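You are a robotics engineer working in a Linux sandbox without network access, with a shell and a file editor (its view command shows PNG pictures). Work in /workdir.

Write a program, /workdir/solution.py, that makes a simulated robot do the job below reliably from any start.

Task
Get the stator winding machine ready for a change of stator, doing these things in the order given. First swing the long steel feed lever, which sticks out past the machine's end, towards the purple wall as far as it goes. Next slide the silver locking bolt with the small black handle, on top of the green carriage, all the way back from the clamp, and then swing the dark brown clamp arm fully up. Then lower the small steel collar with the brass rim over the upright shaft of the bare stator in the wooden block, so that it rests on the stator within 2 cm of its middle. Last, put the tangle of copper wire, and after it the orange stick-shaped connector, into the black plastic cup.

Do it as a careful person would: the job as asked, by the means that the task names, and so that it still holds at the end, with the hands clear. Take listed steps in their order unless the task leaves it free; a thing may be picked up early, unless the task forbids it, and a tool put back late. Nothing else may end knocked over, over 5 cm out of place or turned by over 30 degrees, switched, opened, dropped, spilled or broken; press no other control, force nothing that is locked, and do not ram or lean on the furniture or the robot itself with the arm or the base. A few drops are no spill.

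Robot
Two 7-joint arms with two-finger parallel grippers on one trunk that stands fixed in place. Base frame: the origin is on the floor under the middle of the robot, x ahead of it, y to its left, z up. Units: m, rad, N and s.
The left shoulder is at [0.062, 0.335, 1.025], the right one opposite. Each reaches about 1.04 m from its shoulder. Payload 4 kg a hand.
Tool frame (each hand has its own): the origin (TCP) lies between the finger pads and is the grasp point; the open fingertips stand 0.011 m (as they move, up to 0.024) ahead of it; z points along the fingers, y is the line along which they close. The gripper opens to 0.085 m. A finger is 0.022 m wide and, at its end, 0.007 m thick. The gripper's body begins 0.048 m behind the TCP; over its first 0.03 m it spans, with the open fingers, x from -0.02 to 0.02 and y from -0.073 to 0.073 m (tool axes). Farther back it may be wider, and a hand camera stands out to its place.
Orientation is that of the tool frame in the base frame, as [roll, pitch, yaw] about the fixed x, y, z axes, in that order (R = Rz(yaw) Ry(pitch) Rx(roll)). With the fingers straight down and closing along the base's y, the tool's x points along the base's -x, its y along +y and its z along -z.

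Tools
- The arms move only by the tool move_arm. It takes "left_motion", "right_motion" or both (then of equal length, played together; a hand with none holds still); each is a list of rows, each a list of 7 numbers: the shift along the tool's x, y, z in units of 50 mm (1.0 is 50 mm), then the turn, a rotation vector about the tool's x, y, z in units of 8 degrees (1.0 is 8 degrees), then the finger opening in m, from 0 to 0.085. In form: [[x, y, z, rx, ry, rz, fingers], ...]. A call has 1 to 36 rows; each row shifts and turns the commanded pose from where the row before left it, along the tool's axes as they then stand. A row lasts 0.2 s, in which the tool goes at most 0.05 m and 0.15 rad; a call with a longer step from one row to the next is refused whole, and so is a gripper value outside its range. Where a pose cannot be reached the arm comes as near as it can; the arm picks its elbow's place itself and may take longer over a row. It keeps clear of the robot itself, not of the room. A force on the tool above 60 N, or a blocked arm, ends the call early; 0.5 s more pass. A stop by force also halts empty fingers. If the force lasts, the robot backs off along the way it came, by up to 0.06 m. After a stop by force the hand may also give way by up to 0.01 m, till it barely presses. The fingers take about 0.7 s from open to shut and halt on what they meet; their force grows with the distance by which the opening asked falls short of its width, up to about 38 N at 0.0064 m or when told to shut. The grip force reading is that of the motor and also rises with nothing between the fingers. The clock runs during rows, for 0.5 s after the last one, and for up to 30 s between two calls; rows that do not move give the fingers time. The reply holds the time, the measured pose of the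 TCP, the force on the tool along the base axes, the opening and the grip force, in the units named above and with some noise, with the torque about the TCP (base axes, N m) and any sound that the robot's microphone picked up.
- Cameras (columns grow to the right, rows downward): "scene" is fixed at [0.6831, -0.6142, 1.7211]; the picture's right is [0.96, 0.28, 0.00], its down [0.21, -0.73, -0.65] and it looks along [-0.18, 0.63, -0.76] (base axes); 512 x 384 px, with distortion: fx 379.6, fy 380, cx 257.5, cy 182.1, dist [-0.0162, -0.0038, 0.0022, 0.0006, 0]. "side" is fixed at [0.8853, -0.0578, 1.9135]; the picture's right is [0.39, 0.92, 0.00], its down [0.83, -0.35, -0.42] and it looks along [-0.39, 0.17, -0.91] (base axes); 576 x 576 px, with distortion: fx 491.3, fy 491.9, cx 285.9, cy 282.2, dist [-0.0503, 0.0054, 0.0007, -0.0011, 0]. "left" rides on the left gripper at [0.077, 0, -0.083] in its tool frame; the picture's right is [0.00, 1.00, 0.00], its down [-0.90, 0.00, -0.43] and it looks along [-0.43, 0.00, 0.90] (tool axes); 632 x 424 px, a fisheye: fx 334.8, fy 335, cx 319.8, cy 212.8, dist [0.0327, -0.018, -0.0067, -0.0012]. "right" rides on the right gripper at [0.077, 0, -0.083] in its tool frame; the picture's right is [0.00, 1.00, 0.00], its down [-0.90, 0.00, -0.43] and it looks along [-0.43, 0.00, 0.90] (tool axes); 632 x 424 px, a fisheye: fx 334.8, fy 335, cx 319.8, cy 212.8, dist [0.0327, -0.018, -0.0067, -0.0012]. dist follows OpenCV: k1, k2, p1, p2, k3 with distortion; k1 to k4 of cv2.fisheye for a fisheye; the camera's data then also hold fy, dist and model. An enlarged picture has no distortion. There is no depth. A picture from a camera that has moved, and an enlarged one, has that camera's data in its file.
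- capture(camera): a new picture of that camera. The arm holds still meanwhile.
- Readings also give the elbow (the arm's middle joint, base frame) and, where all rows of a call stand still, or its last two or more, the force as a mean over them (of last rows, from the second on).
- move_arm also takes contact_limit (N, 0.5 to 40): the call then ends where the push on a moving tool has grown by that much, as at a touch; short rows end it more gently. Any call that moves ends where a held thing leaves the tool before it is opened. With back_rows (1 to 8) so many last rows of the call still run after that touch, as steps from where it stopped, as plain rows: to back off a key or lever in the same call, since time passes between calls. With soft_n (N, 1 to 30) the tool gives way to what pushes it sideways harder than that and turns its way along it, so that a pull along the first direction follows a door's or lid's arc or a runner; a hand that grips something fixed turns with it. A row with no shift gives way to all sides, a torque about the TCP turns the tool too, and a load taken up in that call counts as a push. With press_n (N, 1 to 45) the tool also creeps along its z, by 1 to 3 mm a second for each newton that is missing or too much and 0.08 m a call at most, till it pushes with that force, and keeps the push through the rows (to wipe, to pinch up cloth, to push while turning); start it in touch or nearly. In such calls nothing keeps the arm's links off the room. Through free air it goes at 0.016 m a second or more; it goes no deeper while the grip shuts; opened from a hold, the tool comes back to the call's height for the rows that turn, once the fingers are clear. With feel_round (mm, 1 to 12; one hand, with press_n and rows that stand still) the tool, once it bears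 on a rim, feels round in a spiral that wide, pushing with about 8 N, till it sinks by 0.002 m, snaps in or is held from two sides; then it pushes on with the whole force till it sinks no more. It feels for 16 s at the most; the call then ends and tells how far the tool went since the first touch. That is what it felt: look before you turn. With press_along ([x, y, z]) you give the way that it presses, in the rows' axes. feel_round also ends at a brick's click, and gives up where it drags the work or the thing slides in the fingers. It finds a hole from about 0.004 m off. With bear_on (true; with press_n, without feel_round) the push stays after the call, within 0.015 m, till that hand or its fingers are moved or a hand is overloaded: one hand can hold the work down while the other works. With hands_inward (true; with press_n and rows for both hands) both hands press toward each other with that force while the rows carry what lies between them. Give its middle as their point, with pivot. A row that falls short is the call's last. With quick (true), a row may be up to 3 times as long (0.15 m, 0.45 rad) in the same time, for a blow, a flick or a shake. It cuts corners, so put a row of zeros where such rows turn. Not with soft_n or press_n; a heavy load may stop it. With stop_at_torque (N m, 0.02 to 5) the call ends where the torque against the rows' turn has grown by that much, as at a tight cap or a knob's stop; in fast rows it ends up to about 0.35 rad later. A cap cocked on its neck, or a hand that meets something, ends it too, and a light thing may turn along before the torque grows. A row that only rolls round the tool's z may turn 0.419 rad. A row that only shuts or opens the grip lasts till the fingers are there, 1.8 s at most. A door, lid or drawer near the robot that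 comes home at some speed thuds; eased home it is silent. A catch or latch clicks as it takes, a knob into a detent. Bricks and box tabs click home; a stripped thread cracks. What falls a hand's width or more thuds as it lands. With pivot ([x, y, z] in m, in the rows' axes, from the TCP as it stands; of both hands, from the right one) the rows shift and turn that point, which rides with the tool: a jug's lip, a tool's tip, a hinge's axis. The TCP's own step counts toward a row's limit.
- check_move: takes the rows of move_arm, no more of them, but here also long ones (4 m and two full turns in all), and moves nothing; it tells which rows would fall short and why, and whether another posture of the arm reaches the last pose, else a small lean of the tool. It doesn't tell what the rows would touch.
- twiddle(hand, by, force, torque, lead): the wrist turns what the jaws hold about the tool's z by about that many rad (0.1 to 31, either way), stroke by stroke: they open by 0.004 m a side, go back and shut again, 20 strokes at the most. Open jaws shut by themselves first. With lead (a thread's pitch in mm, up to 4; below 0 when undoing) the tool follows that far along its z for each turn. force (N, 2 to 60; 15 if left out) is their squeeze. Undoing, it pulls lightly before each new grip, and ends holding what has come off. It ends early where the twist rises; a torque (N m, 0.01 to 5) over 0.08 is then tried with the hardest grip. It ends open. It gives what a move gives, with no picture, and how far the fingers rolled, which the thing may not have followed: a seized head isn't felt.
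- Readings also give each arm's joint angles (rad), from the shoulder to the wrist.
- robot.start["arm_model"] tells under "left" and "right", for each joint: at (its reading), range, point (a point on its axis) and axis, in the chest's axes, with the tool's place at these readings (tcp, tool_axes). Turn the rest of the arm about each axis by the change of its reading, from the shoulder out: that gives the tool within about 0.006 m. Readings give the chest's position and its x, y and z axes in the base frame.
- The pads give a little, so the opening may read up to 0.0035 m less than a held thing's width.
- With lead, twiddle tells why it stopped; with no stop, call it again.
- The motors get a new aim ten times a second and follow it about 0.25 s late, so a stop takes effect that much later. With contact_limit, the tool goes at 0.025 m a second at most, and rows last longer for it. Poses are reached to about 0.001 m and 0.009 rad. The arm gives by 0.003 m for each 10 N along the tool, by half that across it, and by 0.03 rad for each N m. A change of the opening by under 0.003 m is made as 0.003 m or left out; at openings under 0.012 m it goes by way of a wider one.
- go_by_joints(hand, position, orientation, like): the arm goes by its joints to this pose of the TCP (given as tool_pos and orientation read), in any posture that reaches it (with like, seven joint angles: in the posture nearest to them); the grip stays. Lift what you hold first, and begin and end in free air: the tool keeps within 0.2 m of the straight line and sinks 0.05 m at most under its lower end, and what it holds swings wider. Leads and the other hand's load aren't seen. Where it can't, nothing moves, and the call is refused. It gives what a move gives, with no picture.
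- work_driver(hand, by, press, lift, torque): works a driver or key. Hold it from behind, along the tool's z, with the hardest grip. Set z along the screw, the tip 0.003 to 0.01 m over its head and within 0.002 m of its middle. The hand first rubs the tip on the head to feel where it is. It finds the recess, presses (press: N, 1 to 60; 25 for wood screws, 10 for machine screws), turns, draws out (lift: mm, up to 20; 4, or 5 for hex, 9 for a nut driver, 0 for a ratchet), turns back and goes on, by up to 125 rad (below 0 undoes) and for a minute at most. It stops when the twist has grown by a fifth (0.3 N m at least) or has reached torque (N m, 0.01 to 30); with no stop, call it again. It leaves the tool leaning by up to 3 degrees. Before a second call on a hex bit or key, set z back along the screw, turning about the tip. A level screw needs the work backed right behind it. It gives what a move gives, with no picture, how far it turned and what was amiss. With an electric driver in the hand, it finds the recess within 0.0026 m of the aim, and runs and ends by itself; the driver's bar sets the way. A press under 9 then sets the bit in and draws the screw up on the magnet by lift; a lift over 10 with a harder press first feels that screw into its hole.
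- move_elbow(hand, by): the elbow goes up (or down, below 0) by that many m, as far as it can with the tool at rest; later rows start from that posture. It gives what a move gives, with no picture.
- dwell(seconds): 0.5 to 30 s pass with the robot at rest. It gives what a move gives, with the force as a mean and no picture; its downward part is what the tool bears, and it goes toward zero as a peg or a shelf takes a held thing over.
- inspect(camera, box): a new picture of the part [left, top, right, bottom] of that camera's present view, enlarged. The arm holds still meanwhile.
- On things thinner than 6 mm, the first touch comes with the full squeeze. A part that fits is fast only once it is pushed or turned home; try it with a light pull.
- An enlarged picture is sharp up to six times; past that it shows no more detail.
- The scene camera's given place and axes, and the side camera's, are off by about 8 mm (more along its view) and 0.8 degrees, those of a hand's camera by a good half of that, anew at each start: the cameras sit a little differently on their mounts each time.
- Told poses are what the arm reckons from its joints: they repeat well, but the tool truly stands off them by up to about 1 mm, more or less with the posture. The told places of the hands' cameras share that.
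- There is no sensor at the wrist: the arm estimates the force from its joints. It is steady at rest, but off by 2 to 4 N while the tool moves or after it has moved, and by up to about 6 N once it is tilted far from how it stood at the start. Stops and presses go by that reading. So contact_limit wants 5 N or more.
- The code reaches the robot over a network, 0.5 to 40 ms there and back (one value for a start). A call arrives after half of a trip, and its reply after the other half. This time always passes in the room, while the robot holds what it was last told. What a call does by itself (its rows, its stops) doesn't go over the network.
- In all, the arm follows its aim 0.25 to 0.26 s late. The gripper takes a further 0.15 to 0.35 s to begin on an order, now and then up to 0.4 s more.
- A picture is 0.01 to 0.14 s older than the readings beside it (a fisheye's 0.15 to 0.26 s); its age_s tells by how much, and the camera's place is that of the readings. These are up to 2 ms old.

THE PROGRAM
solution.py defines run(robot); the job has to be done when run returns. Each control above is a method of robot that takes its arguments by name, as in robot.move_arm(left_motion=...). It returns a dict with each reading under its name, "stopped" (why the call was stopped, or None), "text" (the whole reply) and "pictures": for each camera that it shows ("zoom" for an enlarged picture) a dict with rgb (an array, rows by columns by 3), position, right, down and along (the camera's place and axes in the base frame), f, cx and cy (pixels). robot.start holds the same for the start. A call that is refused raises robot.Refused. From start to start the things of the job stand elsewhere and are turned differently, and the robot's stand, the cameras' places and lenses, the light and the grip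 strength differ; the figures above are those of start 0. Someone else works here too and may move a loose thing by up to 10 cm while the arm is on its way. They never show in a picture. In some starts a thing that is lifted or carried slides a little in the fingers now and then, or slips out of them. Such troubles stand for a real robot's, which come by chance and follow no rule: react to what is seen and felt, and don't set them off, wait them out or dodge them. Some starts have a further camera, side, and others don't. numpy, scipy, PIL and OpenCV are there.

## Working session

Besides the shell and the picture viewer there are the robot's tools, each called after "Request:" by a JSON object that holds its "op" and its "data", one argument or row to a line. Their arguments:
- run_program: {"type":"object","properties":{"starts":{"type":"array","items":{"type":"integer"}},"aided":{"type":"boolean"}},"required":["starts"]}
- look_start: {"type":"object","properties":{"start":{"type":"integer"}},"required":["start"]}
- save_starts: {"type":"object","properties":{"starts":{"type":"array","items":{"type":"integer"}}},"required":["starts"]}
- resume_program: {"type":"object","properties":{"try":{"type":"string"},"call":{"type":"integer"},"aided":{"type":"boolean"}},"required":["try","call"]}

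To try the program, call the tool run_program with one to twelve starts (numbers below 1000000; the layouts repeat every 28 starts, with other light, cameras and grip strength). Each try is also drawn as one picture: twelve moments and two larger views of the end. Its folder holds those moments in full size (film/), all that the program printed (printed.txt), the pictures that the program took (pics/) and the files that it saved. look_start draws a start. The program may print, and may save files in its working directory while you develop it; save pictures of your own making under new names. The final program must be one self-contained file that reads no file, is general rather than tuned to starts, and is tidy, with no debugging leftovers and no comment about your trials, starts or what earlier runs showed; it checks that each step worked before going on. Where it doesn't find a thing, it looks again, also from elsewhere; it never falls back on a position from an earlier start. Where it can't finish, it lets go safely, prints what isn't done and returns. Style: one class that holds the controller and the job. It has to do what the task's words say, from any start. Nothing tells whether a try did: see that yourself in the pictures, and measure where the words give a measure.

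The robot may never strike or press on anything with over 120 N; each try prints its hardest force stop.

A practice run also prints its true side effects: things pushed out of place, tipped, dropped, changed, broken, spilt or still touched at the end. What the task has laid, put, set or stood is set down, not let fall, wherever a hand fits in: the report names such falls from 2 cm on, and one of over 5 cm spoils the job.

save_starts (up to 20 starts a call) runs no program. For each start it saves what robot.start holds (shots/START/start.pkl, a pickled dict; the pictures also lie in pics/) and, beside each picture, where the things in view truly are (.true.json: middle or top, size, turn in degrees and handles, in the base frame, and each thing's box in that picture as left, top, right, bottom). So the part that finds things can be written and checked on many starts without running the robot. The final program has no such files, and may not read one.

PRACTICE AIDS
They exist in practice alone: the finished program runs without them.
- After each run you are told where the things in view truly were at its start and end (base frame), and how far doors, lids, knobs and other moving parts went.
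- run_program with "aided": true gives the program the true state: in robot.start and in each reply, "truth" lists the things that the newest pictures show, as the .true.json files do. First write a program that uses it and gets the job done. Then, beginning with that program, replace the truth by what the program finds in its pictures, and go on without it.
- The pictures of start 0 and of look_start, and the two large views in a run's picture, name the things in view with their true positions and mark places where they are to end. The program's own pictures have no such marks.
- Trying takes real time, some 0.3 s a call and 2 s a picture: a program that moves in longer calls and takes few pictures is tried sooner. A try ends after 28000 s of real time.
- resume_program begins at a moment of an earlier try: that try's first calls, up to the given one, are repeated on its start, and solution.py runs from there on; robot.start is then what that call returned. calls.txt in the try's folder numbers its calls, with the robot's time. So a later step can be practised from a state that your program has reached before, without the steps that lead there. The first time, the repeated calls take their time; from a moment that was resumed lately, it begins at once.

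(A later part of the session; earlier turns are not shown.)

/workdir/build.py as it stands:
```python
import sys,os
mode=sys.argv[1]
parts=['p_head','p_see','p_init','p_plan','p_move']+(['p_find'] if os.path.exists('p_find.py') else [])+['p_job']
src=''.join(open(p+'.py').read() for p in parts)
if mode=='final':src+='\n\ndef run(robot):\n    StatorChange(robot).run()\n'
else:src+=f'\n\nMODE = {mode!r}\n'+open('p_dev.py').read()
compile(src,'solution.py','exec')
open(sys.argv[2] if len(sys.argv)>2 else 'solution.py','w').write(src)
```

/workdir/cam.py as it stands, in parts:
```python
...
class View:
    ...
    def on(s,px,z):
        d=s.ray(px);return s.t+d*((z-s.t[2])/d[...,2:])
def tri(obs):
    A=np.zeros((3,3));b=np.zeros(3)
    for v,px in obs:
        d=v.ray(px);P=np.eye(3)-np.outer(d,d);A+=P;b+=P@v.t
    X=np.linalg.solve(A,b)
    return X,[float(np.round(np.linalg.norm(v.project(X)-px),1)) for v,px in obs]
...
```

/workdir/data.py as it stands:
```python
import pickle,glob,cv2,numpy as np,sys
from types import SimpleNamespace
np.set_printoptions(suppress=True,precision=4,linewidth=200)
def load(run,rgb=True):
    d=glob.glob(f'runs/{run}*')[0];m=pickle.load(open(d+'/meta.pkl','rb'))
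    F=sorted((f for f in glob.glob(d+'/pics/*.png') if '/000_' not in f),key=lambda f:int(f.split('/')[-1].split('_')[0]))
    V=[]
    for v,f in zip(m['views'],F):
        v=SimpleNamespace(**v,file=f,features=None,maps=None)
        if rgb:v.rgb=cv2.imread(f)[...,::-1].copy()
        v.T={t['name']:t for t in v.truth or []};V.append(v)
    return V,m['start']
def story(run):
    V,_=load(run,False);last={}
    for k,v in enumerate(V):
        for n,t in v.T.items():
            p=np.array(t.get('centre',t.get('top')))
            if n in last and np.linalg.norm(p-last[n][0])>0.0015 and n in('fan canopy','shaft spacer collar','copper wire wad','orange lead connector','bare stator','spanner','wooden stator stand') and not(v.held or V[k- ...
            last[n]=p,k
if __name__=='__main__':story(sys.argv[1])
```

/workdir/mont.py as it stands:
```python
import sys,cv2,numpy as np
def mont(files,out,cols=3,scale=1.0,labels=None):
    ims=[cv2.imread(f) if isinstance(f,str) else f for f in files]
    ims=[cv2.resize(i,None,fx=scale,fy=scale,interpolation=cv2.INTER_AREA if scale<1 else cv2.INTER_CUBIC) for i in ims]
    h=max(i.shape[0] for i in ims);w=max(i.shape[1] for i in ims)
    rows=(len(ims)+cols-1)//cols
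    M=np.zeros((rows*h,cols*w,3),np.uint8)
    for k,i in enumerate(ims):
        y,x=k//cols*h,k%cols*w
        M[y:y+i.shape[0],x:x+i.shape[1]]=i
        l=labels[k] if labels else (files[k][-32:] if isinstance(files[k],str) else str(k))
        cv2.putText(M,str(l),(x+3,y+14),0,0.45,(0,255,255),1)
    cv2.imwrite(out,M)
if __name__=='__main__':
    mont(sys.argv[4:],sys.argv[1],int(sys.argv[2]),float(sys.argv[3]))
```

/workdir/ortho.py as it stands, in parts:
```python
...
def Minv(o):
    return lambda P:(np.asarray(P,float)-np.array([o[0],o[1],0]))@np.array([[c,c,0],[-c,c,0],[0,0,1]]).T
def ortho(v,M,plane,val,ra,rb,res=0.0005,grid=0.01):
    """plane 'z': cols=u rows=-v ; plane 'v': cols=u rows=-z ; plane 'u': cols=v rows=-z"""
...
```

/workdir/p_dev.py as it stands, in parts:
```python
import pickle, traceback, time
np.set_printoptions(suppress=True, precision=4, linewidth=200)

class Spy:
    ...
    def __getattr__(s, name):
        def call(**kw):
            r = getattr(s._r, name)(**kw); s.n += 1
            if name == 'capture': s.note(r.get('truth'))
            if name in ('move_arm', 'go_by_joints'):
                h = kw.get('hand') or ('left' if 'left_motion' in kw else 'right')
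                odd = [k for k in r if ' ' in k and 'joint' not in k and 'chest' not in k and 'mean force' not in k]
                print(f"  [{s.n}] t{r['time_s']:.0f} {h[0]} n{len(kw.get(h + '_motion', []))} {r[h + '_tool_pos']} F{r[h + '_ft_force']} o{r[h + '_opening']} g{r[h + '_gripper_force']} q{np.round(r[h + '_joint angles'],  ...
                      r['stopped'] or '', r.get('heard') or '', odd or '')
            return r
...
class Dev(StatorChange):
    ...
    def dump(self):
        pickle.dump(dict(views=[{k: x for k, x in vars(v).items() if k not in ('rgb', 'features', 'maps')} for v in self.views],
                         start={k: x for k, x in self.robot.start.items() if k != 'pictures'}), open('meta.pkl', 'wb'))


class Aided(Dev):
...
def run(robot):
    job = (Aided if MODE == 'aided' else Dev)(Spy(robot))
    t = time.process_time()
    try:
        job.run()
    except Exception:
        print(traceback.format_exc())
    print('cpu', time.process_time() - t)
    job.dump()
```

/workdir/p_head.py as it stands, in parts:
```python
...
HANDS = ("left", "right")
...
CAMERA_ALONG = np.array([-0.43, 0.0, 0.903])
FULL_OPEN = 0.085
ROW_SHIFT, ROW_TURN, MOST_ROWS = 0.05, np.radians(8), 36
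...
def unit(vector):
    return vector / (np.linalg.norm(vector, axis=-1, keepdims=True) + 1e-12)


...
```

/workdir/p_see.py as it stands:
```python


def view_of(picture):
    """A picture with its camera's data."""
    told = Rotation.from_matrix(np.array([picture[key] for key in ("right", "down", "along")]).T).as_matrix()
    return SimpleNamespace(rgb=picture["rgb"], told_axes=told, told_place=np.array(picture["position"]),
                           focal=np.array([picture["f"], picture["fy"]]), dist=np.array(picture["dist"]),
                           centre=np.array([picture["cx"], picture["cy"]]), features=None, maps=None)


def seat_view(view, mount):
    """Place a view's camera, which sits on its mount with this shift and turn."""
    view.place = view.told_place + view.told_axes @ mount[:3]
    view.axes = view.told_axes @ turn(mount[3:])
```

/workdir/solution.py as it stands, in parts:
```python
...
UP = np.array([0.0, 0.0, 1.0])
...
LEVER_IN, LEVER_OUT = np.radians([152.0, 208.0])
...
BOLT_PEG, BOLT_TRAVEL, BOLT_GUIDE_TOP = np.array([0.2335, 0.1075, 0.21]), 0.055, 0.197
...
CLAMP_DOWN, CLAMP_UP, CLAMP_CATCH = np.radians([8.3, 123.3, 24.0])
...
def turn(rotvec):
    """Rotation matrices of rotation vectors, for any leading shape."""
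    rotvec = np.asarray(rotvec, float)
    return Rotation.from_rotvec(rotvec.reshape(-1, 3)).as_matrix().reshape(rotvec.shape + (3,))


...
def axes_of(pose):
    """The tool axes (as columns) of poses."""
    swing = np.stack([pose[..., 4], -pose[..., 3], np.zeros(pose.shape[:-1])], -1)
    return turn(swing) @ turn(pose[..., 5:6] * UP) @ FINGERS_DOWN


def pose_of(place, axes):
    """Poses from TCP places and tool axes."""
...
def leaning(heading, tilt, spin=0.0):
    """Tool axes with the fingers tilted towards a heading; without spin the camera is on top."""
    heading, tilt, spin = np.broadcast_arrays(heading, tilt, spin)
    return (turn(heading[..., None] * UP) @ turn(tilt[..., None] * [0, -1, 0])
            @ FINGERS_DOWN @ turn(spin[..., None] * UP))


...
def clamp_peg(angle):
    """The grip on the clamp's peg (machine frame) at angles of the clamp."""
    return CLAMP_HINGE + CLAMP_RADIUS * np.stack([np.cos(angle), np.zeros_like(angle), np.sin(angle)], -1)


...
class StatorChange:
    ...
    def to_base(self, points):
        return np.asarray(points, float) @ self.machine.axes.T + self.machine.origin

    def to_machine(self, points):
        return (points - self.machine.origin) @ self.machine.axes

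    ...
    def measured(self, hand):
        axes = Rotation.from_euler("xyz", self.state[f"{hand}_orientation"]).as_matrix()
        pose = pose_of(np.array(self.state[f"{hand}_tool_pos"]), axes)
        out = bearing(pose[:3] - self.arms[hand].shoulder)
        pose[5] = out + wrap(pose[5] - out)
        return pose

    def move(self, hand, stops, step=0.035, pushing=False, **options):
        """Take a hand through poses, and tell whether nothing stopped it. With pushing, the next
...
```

View /workdir/v/a.png

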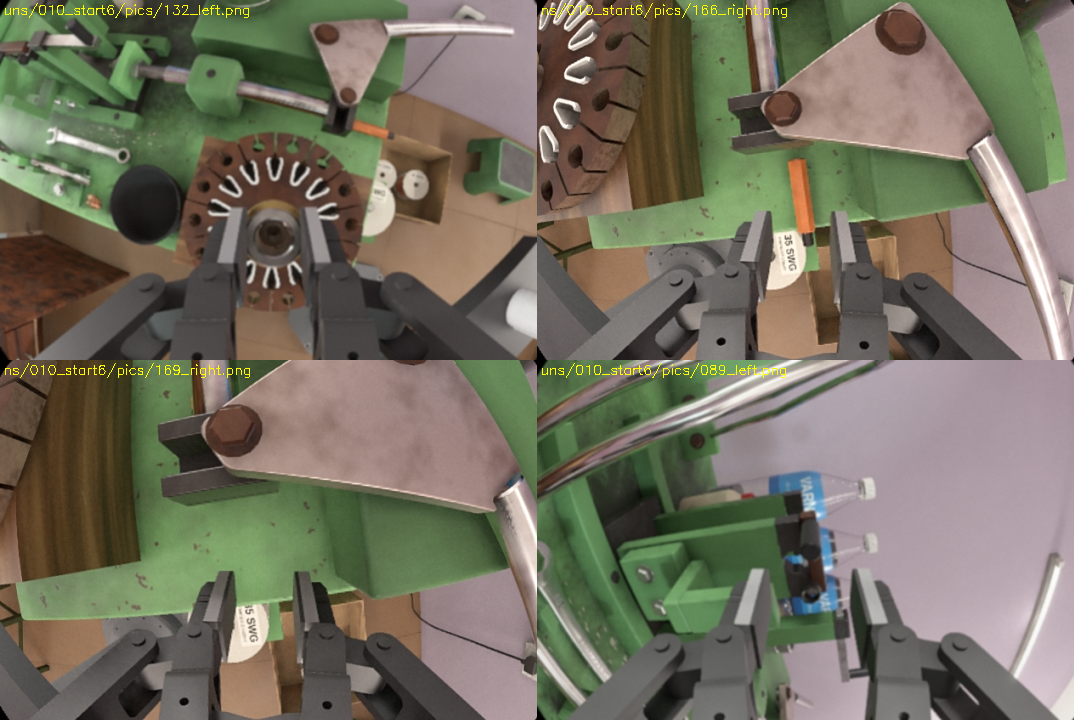

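```bash
cd /workdir && python3 - <<'E'
s=open('p_dev.py').read()
s=s.replace("np.set_printoptions(","""import builtins
LOG = open('log.txt', 'w')
def log(*a): builtins.print(*a, file=LOG, flush=True)
def print(*a): log(*a); builtins.print(*a)
np.set_printoptions(""")
s=s.replace('print(f"  [','log(f"  [').replace("r['stopped'] or ''","str(r['stopped'] or '')[:75]").replace("and 'mean force' not in k]","and 'mean force' not in k and 'stop' not in k]")
s=s.replace("    print('cpu'","    log('cpu'")
open('p_dev.py','w').write(s)
s=open('p_job.py').read()
s=s.replace("print(","log(")
open('p_job.py','w').write(s)
E
cat > xp.sh <<'E'
#!/bin/bash
# build dev program with an experiment's run()
python3 build.py aided && cat $1 >> solution.py
E
chmod +x xp.sh; cat > e5.py <<'E'

def run(robot):
    j=Aided(Spy(robot));j.state=robot.dwell(seconds=0.5)
    j.machine=SimpleNamespace(origin=np.array([0.682,-0.117,0.85]),axes=turn(np.pi/4*UP),lever=LEVER_OUT,bolt=BOLT_TRAVEL,clamp=CLAMP_DOWN)
    h='left';j.grip[h]=0.017
    def P(du,dw,roll=0.):
        return pose_of(j.to_base(clamp_peg(CLAMP_DOWN)+[du,0,dw]),j.machine.axes@turn(np.array([0,-1,0])*(CLAMP_DOWN+roll-np.pi/2))@leaning(-np.pi/2,np.pi/2))
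    for trial in range(2):
        for d in np.arange(0.005,0.046,0.005):
            g=P(-0.15*d,d);j.move(h,[g],pushing=True)
            m=j.measured(h);F=np.array(j.state['left_ft_force'])@j.machine.axes
            print('%.3f'%d,(j.to_machine(m[:3])-clamp_peg(CLAMP_DOWN))*1000,np.round(F,1),np.round(Rotation.from_matrix(j.machine.axes.T@axes_of(m)@axes_of(g).T@j.machine.axes).as_rotvec(),3),j.state['left_joint angles'],j.state['stopped'])
            if m[2]-1.025>0.012 or j.state['stopped']:return
        j.move(h,[P(0,0)])
        j.state=robot.move_elbow(hand=h,by=-0.25);print(j.state['left_elbow'],j.state['left_joint angles']);j.aim[h]=j.measured(h)
E
./xp.sh e5.py; sed -n '72,76p' runs/010_start6/calls.txt
```

```text
72 130.3 s move_arm
73 131.9 s move_arm
74 133.2 s move_arm
75 136.8 s move_arm
76 138.3 s move_arm
```

Request:
{"op": "resume_program", "data": {
  "try": "010_start6",
  "call": 74,
  "aided": true
}}

```text
start 6: the program ran to its end; ended at 140 s after 8 calls; force stops 0; side effects: clamp is still touched; picture: runs/011_start6/film.png
truly, at the start (base frame, m): feed lever middle [0.565, -0.142, 0.932], turned to 56.0 degrees (shut 0.0, open 56.0); clamp locking bolt middle [0.841, 0.195, 1.04], slid to 0.055 (shut 0.0, open 0.055); shaft clamp middle [0.879, 0.243, 1.025], turned to -0.0 degrees (shut 0.0, open 115.0); shaft spacer collar middle [0.694, 0.129, 0.865], turned -45.0 degrees; bare stator middle [0.542, 0.033, 0.981], turned -45.0 degrees; copper wire wad middle [0.678, 0.238, 0.855], turned 50.0 degrees; canopy black top [0.631, 0.157, 0.854], turned -45.0 degrees; orange lead connector middle [0.573, -0.132, 0.856], turned -45.0 degrees; wooden stator stand middle [0.542, 0.033, 0.9], turned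 45.0 degrees; fan canopy middle [0.631, 0.157, 0.87], turned -45.0 degrees
truly, at the end (base frame, m): feed lever middle [0.638, -0.229, 0.932], turned to -0.0 degrees (shut 0.0, open 56.0); clamp locking bolt middle [0.753, 0.106, 1.04], slid to 0.0 (shut 0.0, open 0.055); shaft clamp middle [0.829, 0.193, 1.025], turned to 0.9 degrees (shut 0.0, open 115.0); shaft spacer collar middle [0.694, 0.129, 0.865], turned -45.0 degrees; bare stator middle [0.542, 0.033, 0.981], turned -45.0 degrees; copper wire wad middle [0.678, 0.238, 0.855], turned 50.0 degrees; canopy black top [0.631, 0.157, 0.854], turned -45.0 degrees; orange lead connector middle [0.573, -0.132, 0.856], turned -45.0 degrees; stator slide middle [0.817, 0.127, 0.912], slid to -0.0 (shut 0.0, open 0.07); spanner middle [0.765, 0.221, 0.854], turned 45.0 degrees; machine oil bottle middle [0.948, 0.064, 0.917], turned -45.0 degrees; fan canopy middle [0.631, 0.157, 0.87], turned -45.0 degrees; winding flyer middle [1.061, 0.367, 1.01], turned to 0.0 degrees (shut 0.0, open 360.0); open ball bearing middle [0.799, -0.081, 0.948], turned -25.0 degrees; part-used varnish bottle middle [0.995, -0.033, 0.984], turned -135.0 degrees; open ball bearing middle [0.799, -0.081, 0.928], turned -45.0 degrees
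truly, parts that move: feed lever turns from 0 (shut) to 56 (open) degrees: 56 at the start, -0 to 56 on the way, -0 at the end; clamp locking bolt slides from 0 (shut) to 55 (open) mm: 55 at the start, -0 to 55 on the way, 0 at the end; shaft clamp turns from 0 (shut) to 115 (open) degrees: -0 at the start, -0 to 1.4 on the way, 0.9 at the end; stator slide slides from 0 (shut) to 70 (open) mm: 70 at the start, -0 to 70 on the way, -0 at the end; winding flyer turns from 0 (shut) to 360 (open) degrees: 0 at the start, 0 to 0 on the way, 0 at the end
0.005 [-0.8535  0.3711  2.8987] [-3.  -2.6 -2.6] [0.003 0.004 0.   ] [-0.155, 0.958, 0.096, 1.471, -2.066, 1.257, 1.054] None
0.010 [-0.8535  0.3711  4.1987] [ -2.4  -1.  -11. ] [0.01  0.007 0.002] [-0.154, 0.951, 0.098, 1.473, -2.061, 1.248, 1.044] None
0.015 [-0.995   0.0883  5.0987] [ -1.1  -3.3 -14.7] [0.014 0.011 0.002] [-0.154, 0.948, 0.098, 1.473, -2.059, 1.246, 1.037] None
0.020 [-0.9242  0.0176  5.0987] [ -0.4  -2.9 -14.6] [0.016 0.016 0.003] [-0.154, 0.946, 0.098, 1.473, -2.058, 1.243, 1.031] None
0.025 [-0.9242  0.0176  5.1987] [  1.6  -5.2 -15.1] [0.017 0.021 0.002] [-0.154, 0.946, 0.098, 1.475, -2.056, 1.241, 1.025] None
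0.030 [-0.8535 -0.0532  5.1987] [  2.1  -4.2 -15.5] [0.019 0.025 0.002] [-0.154, 0.944, 0.098, 1.475, -2.054, 1.237, 1.019] None
0.035 [-0.7121  0.2297  4.0987] [-1.4 -3.5 -9.3] [0.023 0.03  0.005] [-0.155, 0.944, 0.093, 1.475, -2.053, 1.232, 1.016] stopped in row 1 (left hand): the arm was blocked (hand on something outside); the commanded pose is now the measured one
```

```bash
cd /workdir && ls shots/18/pics shots/17/pics | grep png; python3 mont.py v/a.png 2 1.0 runs/010_start3/film/07*.png shots/18/pics/*scene.png shots/17/pics/*scene.png runs/010_start3/film/05*.png
```

```text
000_left.png
000_right.png
000_scene.png
000_side.png
000_left.png
000_right.png
000_scene.png
000_side.png
```

View /workdir/v/a.png

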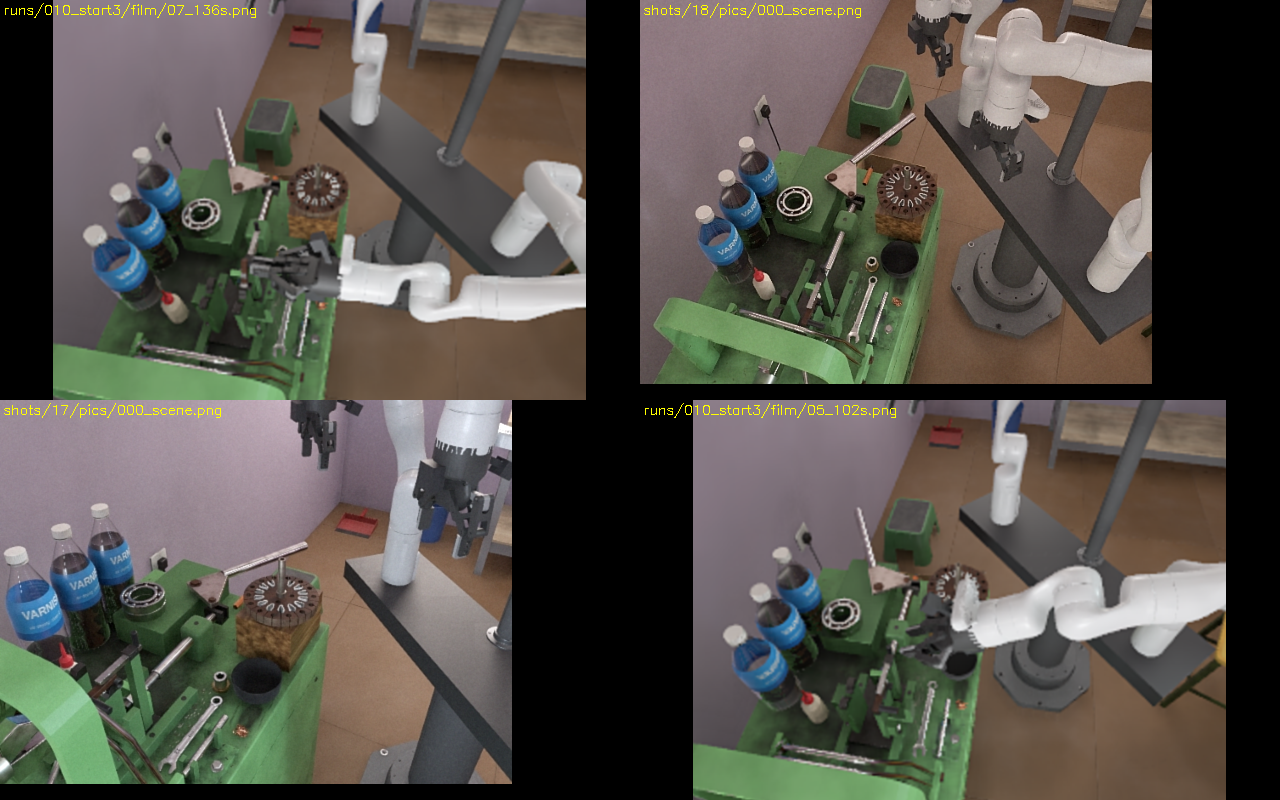

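```bash
cd /workdir && python3 - <<'E'
from data import *
from mont import mont
V,_=load('009')
print([ (k,V[k].tool[:3]) for k in (26,29,31)])
mont([V[k].file for k in (26,31)]+['shots/0/pics/000_side.png'],'v/a.png',3,0.8)
E
```

```text
[(26, array([0.5405, 0.0247, 1.1128])), (29, array([0.575 , 0.0045, 1.0165])), (31, array([0.7169, 0.2135, 0.9579]))]
```

View /workdir/v/a.png

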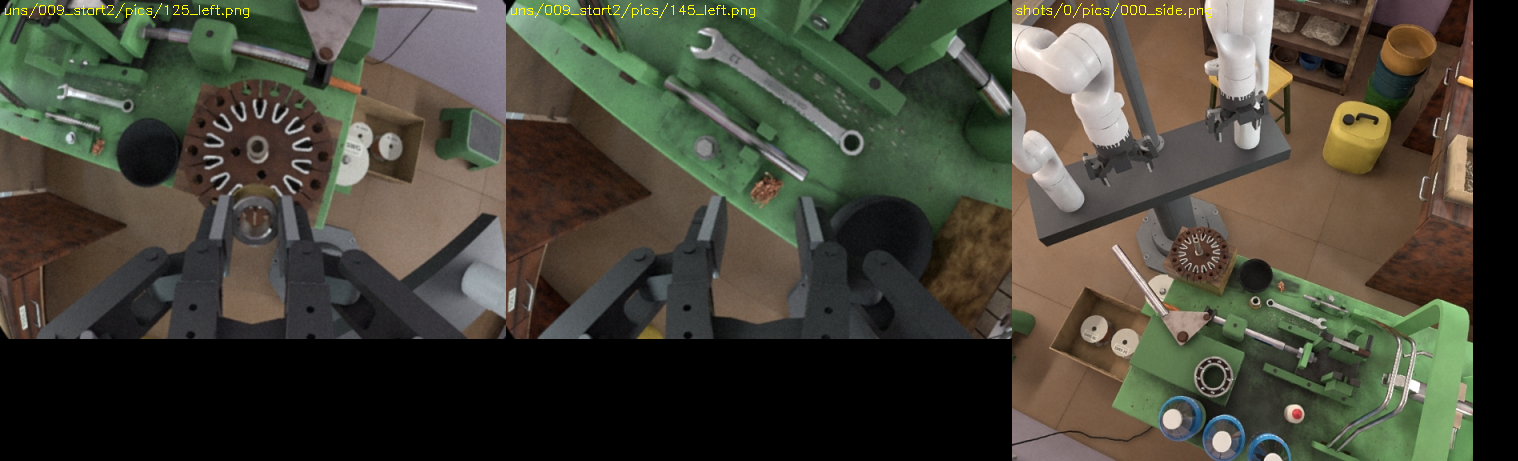

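```bash
cd /workdir && cat > t6.py <<'E'
from data import *
import cam,ortho
V,_=load('009')
def cv(v):return cam.View(dict(rgb=v.rgb,f=v.focal[0],fy=v.focal[1],cx=v.centre[0],cy=v.centre[1],model='fisheye',dist=v.dist,right=v.axes[:,0],down=v.axes[:,1],along=v.axes[:,2],position=v.place))
X,e=cam.tri([(cv(V[26]),np.array([127,226])/0.8),(cv(V[31]),np.array([652-506,193])/0.8)])
print(X,e,ortho.Minv((0.718,-0.152))(X))
s=cam.View(pickle.load(open('shots/0/start.pkl','rb'))['pictures']['side'])
for px in([1366-1012,285],[1420-1012,215],[1465-1012,70],[1450-1012,135],[1447-1012,200]):
    print([ortho.Minv((0.682,-0.1165))(s.on(np.array(px)/0.8,z)) for z in(X[2],0.9)])
E
python3 t6.py
```

```text
[ 0.6433  0.7343 -0.0591] [0.7, 0.8] [ 0.5739  0.6795 -0.0591]
[array([ 0.5693,  0.6856, -0.0591]), array([0.3826, 0.3025, 0.9   ])]
[array([ 0.7539,  1.2009, -0.0591]), array([0.4774, 0.5673, 0.9   ])]
[array([ 0.8401,  2.4648, -0.0591]), array([0.5217, 1.2166, 0.9   ])]
[array([ 0.8261,  1.8425, -0.0591]), array([0.5145, 0.8969, 0.9   ])]
[array([ 0.8835,  1.3589, -0.0591]), array([0.544 , 0.6485, 0.9   ])]
```

```bash
cd /workdir && cat >> p_see.py <<'E'


def project(view, points):
    """The pixels at which a fisheye view shows points."""
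    local = (points - view.place) @ view.axes
    out = np.hypot(local[..., :1], local[..., 1:2]) + 1e-9
    angle = np.minimum(np.arctan2(out, local[..., 2:]), 1.3)
    return local[..., :2] / out * angle * np.polyval([*view.dist[::-1], 1], angle ** 2) * view.focal + view.centre


def sight_lines(view, pixels):
    """The directions (camera frame) in which a fisheye view sees pixels."""
    flat = (pixels - view.centre) / view.focal
    out = angle = np.linalg.norm(flat, axis=-1, keepdims=True)
    for _ in range(6):
        angle = out / np.polyval([*view.dist[::-1], 1], angle ** 2)
    return np.concatenate([unit(flat) * np.sin(angle), np.cos(angle)], -1)
E
cat > env.py <<'E'
import os,subprocess
exec(open('p_head.py').read()+open('p_see.py').read())
from data import *
from mont import mont
def crop(v,X,size=0.07,n=120):
    d=unit(X-v.place);a=unit(np.cross(v.axes[:,1],d));b=np.cross(d,a);g=np.linspace(-size/2,size/2,n)
    px=project(v,X+g[None,:,None]*a+g[:,None,None]*b).astype(np.float32)
    return cv2.remap(v.rgb[...,::-1].copy(),px[...,0],px[...,1],cv2.INTER_CUBIC)
E
cat > t7.py <<'E'
from env import *
ims=[]
for r in ['009']+['010_start%d'%s for s in(1,3,4,5,6,7)]:
    V,_=load(r)
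    def f(tag,i,name,size):
        L=[v for v in V if v.tag[0]==tag or (tag=='survey' and v.tag[1]=='survey')];v=L[min(i,len(L)-1)]
        ims.append(crop(v,np.array(v.T[name]['centre']),size) if name in v.T else np.zeros((120,120,3),np.uint8))
    C='shaft spacer collar';W='copper wire wad'
    f('survey',1,C,.08);f('take:collar',0,C,.07);f('take:collar',1,C,.06);f('take:collar',9,C,.06);f('fit_collar',0,C,.06)
    v=[v for v in V if v.tag[0]=='fit_collar'][0];ims.append(crop(v,np.array(v.T['bare stator']['centre'][:2]+[1.054]),0.04))
    v=[v for v in V if v.tag[0]=='fit_collar'][-1];ims.append(crop(v,np.array(v.T['bare stator']['centre'][:2]+[1.0]),0.08))
    f('survey',1,W,.08);f('take:wire',0,W,.07);f('take:wire',9,W,.06);f('take:connector',0,'orange lead connector',.1)
mont(ims,'v/a.png',11,1.0,['']*len(ims))
E
python3 t7.py
```

```text
(no output)
```

View /workdir/v/a.png

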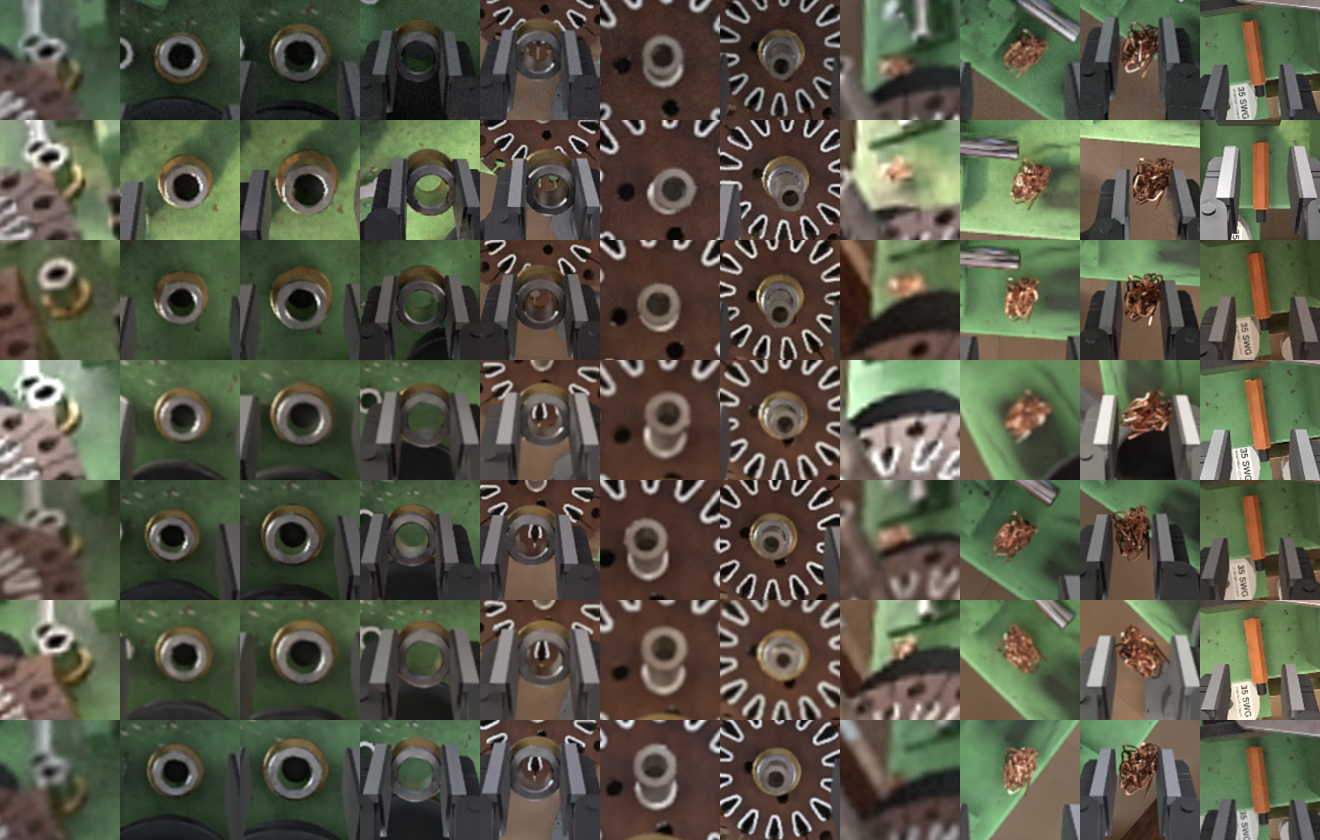

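```bash
cd /workdir && cat >> p_see.py <<'E'


def features_of(view):
    """A view's small SIFT features, as sight lines and descriptors."""
    if view.features is None:
        keys, marks = cv2.SIFT_create(1500, contrastThreshold=0.012).detectAndCompute(
            cv2.cvtColor(view.rgb, cv2.COLOR_RGB2GRAY), None)
        small = [k for k, key in enumerate(keys) if key.size < 10]
        pixels = np.array([keys[k].pt for k in small]).reshape(-1, 2) - 0.25
        marks = marks[small] if small else np.zeros((0, 128))
        view.features = sight_lines(view, pixels), np.sqrt(marks / marks.sum(1, keepdims=True))
    return view.features


def matches(first, second):
    """Pairs of sight lines along which two views see the same spots."""
    (lines, marks), (other_lines, other_marks) = features_of(first), features_of(second)
    if min(len(lines), len(other_lines)) < 2:
        return lines[:0], lines[:0]
    likeness = marks @ other_marks.T
    planes = unit(np.cross(second.place - first.place, lines @ first.axes.T))
    likeness[np.abs(planes @ second.axes @ other_lines.T) > 0.05] = 0
    partner = likeness.argmax(1)
    runner_up, best = np.partition(likeness, -2, axis=1)[:, -2:].T
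    good = (likeness.argmax(0)[partner] == np.arange(len(lines))) & (best > 0.88) & (1 - best < 0.64 * (1 - runner_up))
    return lines[good], other_lines[partner[good]]


def fit_mount(views):
    """The shift and turn of a camera on its mount that make its views agree."""
    pairs = [(first, second, *matches(first, second)) for first, second in itertools.combinations(views, 2)
             if np.linalg.norm(first.place - second.place) > 0.02]

    def misses(mount):
        for view in views:
            seat_view(view, mount)
        errors = [np.zeros(0)]
        for first, second, lines, other_lines in pairs:
            base, rays, other_rays = second.place - first.place, lines @ first.axes.T, other_lines @ second.axes.T
            planes, other_planes = np.cross(base, rays), np.cross(base, other_rays)
            errors.append((planes * other_rays).sum(1) / np.sqrt((planes ** 2 + other_planes ** 2).sum(1)))
        return np.concatenate(errors)

    mount = np.zeros(6)
    for scale in np.geomspace(0.012, 0.0018, 12):
        errors = misses(mount)
        slopes = np.array([(misses(mount + 1e-5 * step) - errors) / 1e-5 for step in np.eye(6)])
        weighted = slopes / (1 + (errors / scale) ** 2) / 0.003 ** 2
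        mount -= np.linalg.solve(weighted @ slopes.T + np.diag(MOUNT_SPREAD ** -2),
                                 weighted @ errors + mount / MOUNT_SPREAD ** 2)
    return mount, np.count_nonzero(np.abs(misses(mount)) < 0.003)
E
sed -i 's/^FULL_OPEN = 0.085/MOUNT_SPREAD = np.repeat([0.004, 0.008], 3)\nFULL_OPEN = 0.085/' p_head.py
cat >> env.py <<'E'
RUNS=['009']+['010_start%d'%s for s in(1,3,4,5,6,7)]
def origin(V):return np.array([v.T['feed lever']['pivot'] for v in V if 'feed lever' in v.T][0][:2]+[0.85])
AX=turn(np.pi/4*UP)
def cload(r):
    V,S=load(r);f=glob.glob(f'runs/{r}*')[0]+'/mount.pkl'
    if os.path.exists(f):M=pickle.load(open(f,'rb'))
    else:
        M={h:fit_mount([v for v in V if v.hand==h and v.tag[0] in('look','survey','swing_lever','work_handle:lever')])[0] for h in HANDS};pickle.dump(M,open(f,'wb'))
    for v in V:seat_view(v,M[v.hand])
    return V,S
E
cat > t8.py <<'E'
from env import *
import time
for r in RUNS:
    V,_=load(r)
    for h in HANDS:
        t=time.time();A=[v for v in V if v.hand==h and v.tag[1]=='survey'];m,n=fit_mount(A);t=time.time()-t
        B=[v for v in V if v.hand==h and v.tag[1]!='survey'][:14];m2,n2=fit_mount(B)
        print(r,h,np.round(m*1000,1),n,'%.1fs'%t,'diff',np.round((m2-m)*1000,1),n2)
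E
python3 t8.py
```

```text
009 left [  1.4   3.   -6.4   1.2 -10.8 -11.9] 714 2.9s diff [-0.4 -0.9 -3.3 -3.5  0.9  4.6] 3250
009 right [3.2 0.7 0.  0.8 2.2 6.6] 930 4.4s diff [-0.7 -0.6 -6.8 -1.5  0.3 -2.7] 1683
010_start1 left [-3.7 -3.6  2.3 -6.   1.2  1.1] 541 2.5s diff [-1.8  1.6 -6.1  3.8  3.8 -0.3] 2589
010_start1 right [-1.9 -1.9 -0.7 -3.   3.9  3.5] 846 2.6s diff [-0.6  0.3  2.   1.   3.5 -7.4] 709
010_start3 left [-0.7 -0.   0.7 -0.4  3.7  0. ] 719 2.6s diff [ 0.8 -1.2 -7.4 -1.4 -1.5  5.9] 3077
010_start3 right [-0.1  6.2 -0.4 -3.1  1.   1.6] 688 2.7s diff [ 0.1 -0.1  2.7 -5.3 -1.2 -4.1] 597
010_start4 left [-2.5  2.9  1.6  3.5  1.4 -3.1] 876 2.1s diff [-0.7 -0.9 -2.  -2.   1.4 -3.9] 4089
010_start4 right [ 1.   0.   0.2 -7.5 -0.9  4.8] 842 2.5s diff [-1.9 -1.4  4.1 -0.8  1.7 -0.4] 795
010_start5 left [ 3.2 -0.2  0.  -3.8  6.2 -1.4] 812 2.1s diff [-0.4  1.  -6.   2.8  1.1  8.5] 4046
010_start5 right [ 3.1  5.9 -0.1 -0.9  3.  -0.3] 972 2.7s diff [ 0.2  0.8 -9.   1.3  1.9  2.5] 987
010_start6 left [-0.2  3.9  1.2  0.7 -2.9  2.6] 840 2.6s diff [ 0.6  0.3  3.4  0.8 -1.1  3.6] 3824
010_start6 right [ 3.8  1.5  1.  -4.5 -3.5 -4.2] 872 2.5s diff [-2.3 -0.7 -6.  -1.3  1.   2.3] 479
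010_start7 left [ 1.8  4.2 -1.9 -3.8 -1.3 -7.2] 839 2.6s diff [-0.9  0.3  1.4 -0.1  1.9 -0.3] 3928
010_start7 right [-1.2 -4.3  0.9  2.8  0.7 -8.8] 890 2.6s diff [-0.6 -0.4  0.1 -1.8  1.4  0.8] 853
```

```bash
cd /workdir && cat > t9.py <<'E'
from env import *
for r in RUNS[:5]:
    V,_=load(r)
    for h in HANDS:
        A=[v for v in V if v.hand==h and v.tag[1]=='survey'];m,n=fit_mount(A);Z=[]
        for a,b in itertools.combinations(A,2):
            l,k=matches(a,b);l=l@a.axes.T;k=k@b.axes.T;n=np.cross(l,k);base=b.place-a.place
            s=(np.cross(base,k)*n).sum(1)/(n*n).sum(1);ok=(abs(unit(n)@base)<0.001)&(np.linalg.norm(n,axis=1)>0.2)
            Z+=list((a.place+s[:,None]*l)[ok,2]-0.85)
        print(r,h,np.histogram(Z,np.arange(-0.016,0.031,0.002))[0],len(Z))
E
python3 t9.py; python3 - <<'E'
import sys;sys.path.insert(0,'/workdir')
from env import *
V,_=load('010_start3')
mont([v.file for v in V[:12]],'v/a.png',4,0.5)
E
```

```text
009 left [ 0  0  0  1  0  0  1  1 11  8  5  1  5  4  4  0  0  3  5  9 18  5  4] 293
009 right [0 0 0 0 0 1 1 9 6 0 2 4 1 1 2 2 0 2 6 2 2 4 1] 389
010_start1 left [ 0  0  0  0  0  0  3  8 14  5  3  8  7  4  0  2  0  0  1  3  3  2  0] 267
010_start1 right [ 0  0  0  0  0  0  1 12  1  2  1  3  1  1  1  1  0  1  4  3  3  2  0] 396
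010_start3 left [ 0  0  0  0  2  2  7  7 26 18  8  4  5  4  3  1  3  7  0  9 13  5  3] 326
010_start3 right [0 0 0 0 2 6 8 5 0 2 5 3 1 1 2 0 3 1 3 4 3 4 1] 432
010_start4 left [ 0  1  0  0  0  0  2 24 37  8  7  2 10  2  3  1  2  2  1  7 19  1  2] 335
010_start4 right [0 0 0 0 0 1 4 5 2 3 0 4 2 1 0 1 0 1 4 5 6 1 2] 344
010_start5 left [ 0  0  0  0  0  1  8 14 12  8  2  8 10  2  1  0  3  3  6 10  6  4  3] 350
010_start5 right [ 0  0  0  0  0  1  1  3 14  2  3  1  0  0  1  0  1  0  2  2  4  1  3] 420
```

View /workdir/v/a.png

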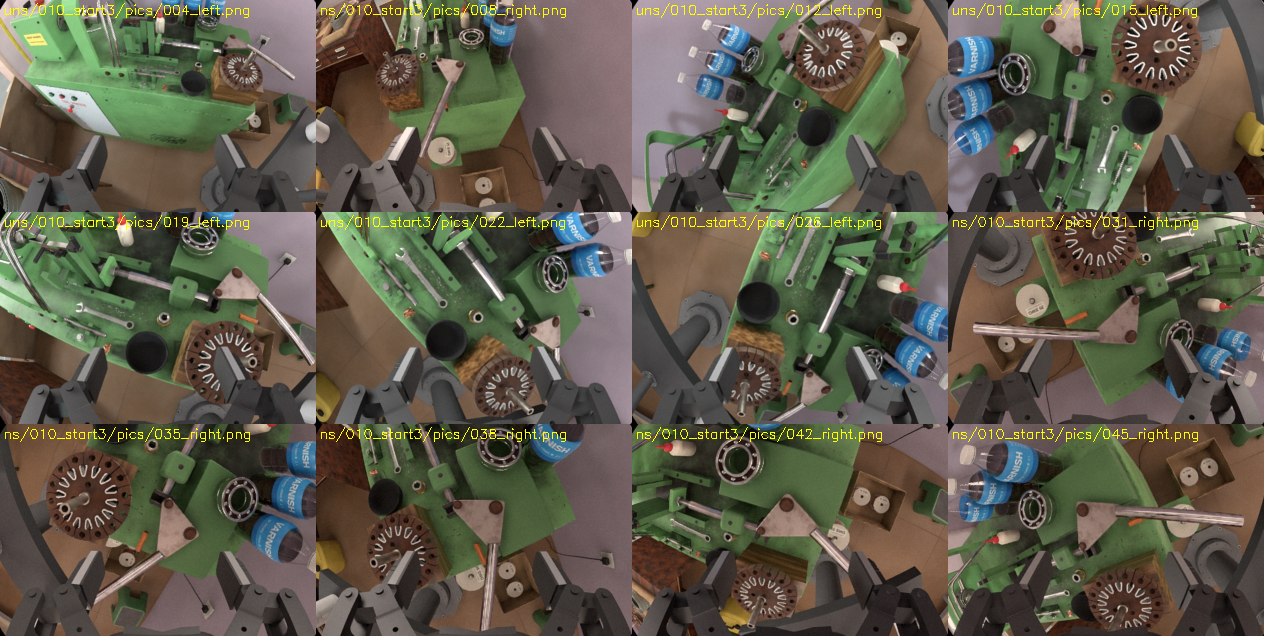

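```bash
cd /workdir && cat >> env.py <<'E'
def orth(views,w,ru,rv,res,gr=0.02,stat=np.median):
    a=np.arange(ru[0],ru[1],res);b=np.arange(rv[1],rv[0],-res);A,B=np.meshgrid(a,b);L=np.stack([A,B,A*0+w],-1);S=[]
    for v,o in views:
        px=project(v,L@AX.T+o).astype(np.float32);S.append(cv2.remap(v.rgb[...,::-1].copy(),px[...,0],px[...,1],cv2.INTER_LINEAR))
    im=(255*(stat(S,0)/255)**0.8).astype(np.uint8)
    for g in np.arange(np.ceil(ru[0]/gr),ru[1]/gr):
        for h in np.arange(np.ceil(rv[0]/gr),rv[1]/gr):
            x=int(round((g*gr-ru[0])/res));y=int(round((rv[1]-h*gr)/res));m=g%5==0 and h%5==0
            cv2.circle(im,(x,y),2 if m else 1,(0,0,255) if m else (0,255,255),-1)
            if m:cv2.putText(im,'%d,%d'%(round(g*gr*1000),round(h*gr*1000)),(x+3,y-3),0,0.35,(255,255,255),1)
    return im
E
cat > t10.py <<'E'
from env import *
W=[]
for r in RUNS:
    V,_=cload(r);o=origin(V);W+=[(v,o) for v in V[2:12]]
mont([orth(W,0.085,(-0.29,0.16),(-0.08,0.15),0.0005,0.01),orth(W,0.055,(-0.0,0.45),(0.0,0.23),0.0005,0.01)],'v/a.png',1,1.0)
mont([orth(W,0.0,(-0.15,0.5),(-0.25,0.33),0.001),orth(W[:5]+W[10:15]+W[20:25]+W[30:35]+W[40:45],0.023,(0.17,0.495),(0.0,0.29),0.0005,0.01)],'v/b.png',2,1.0)
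E
python3 t10.py
```

```text
(no output)
```

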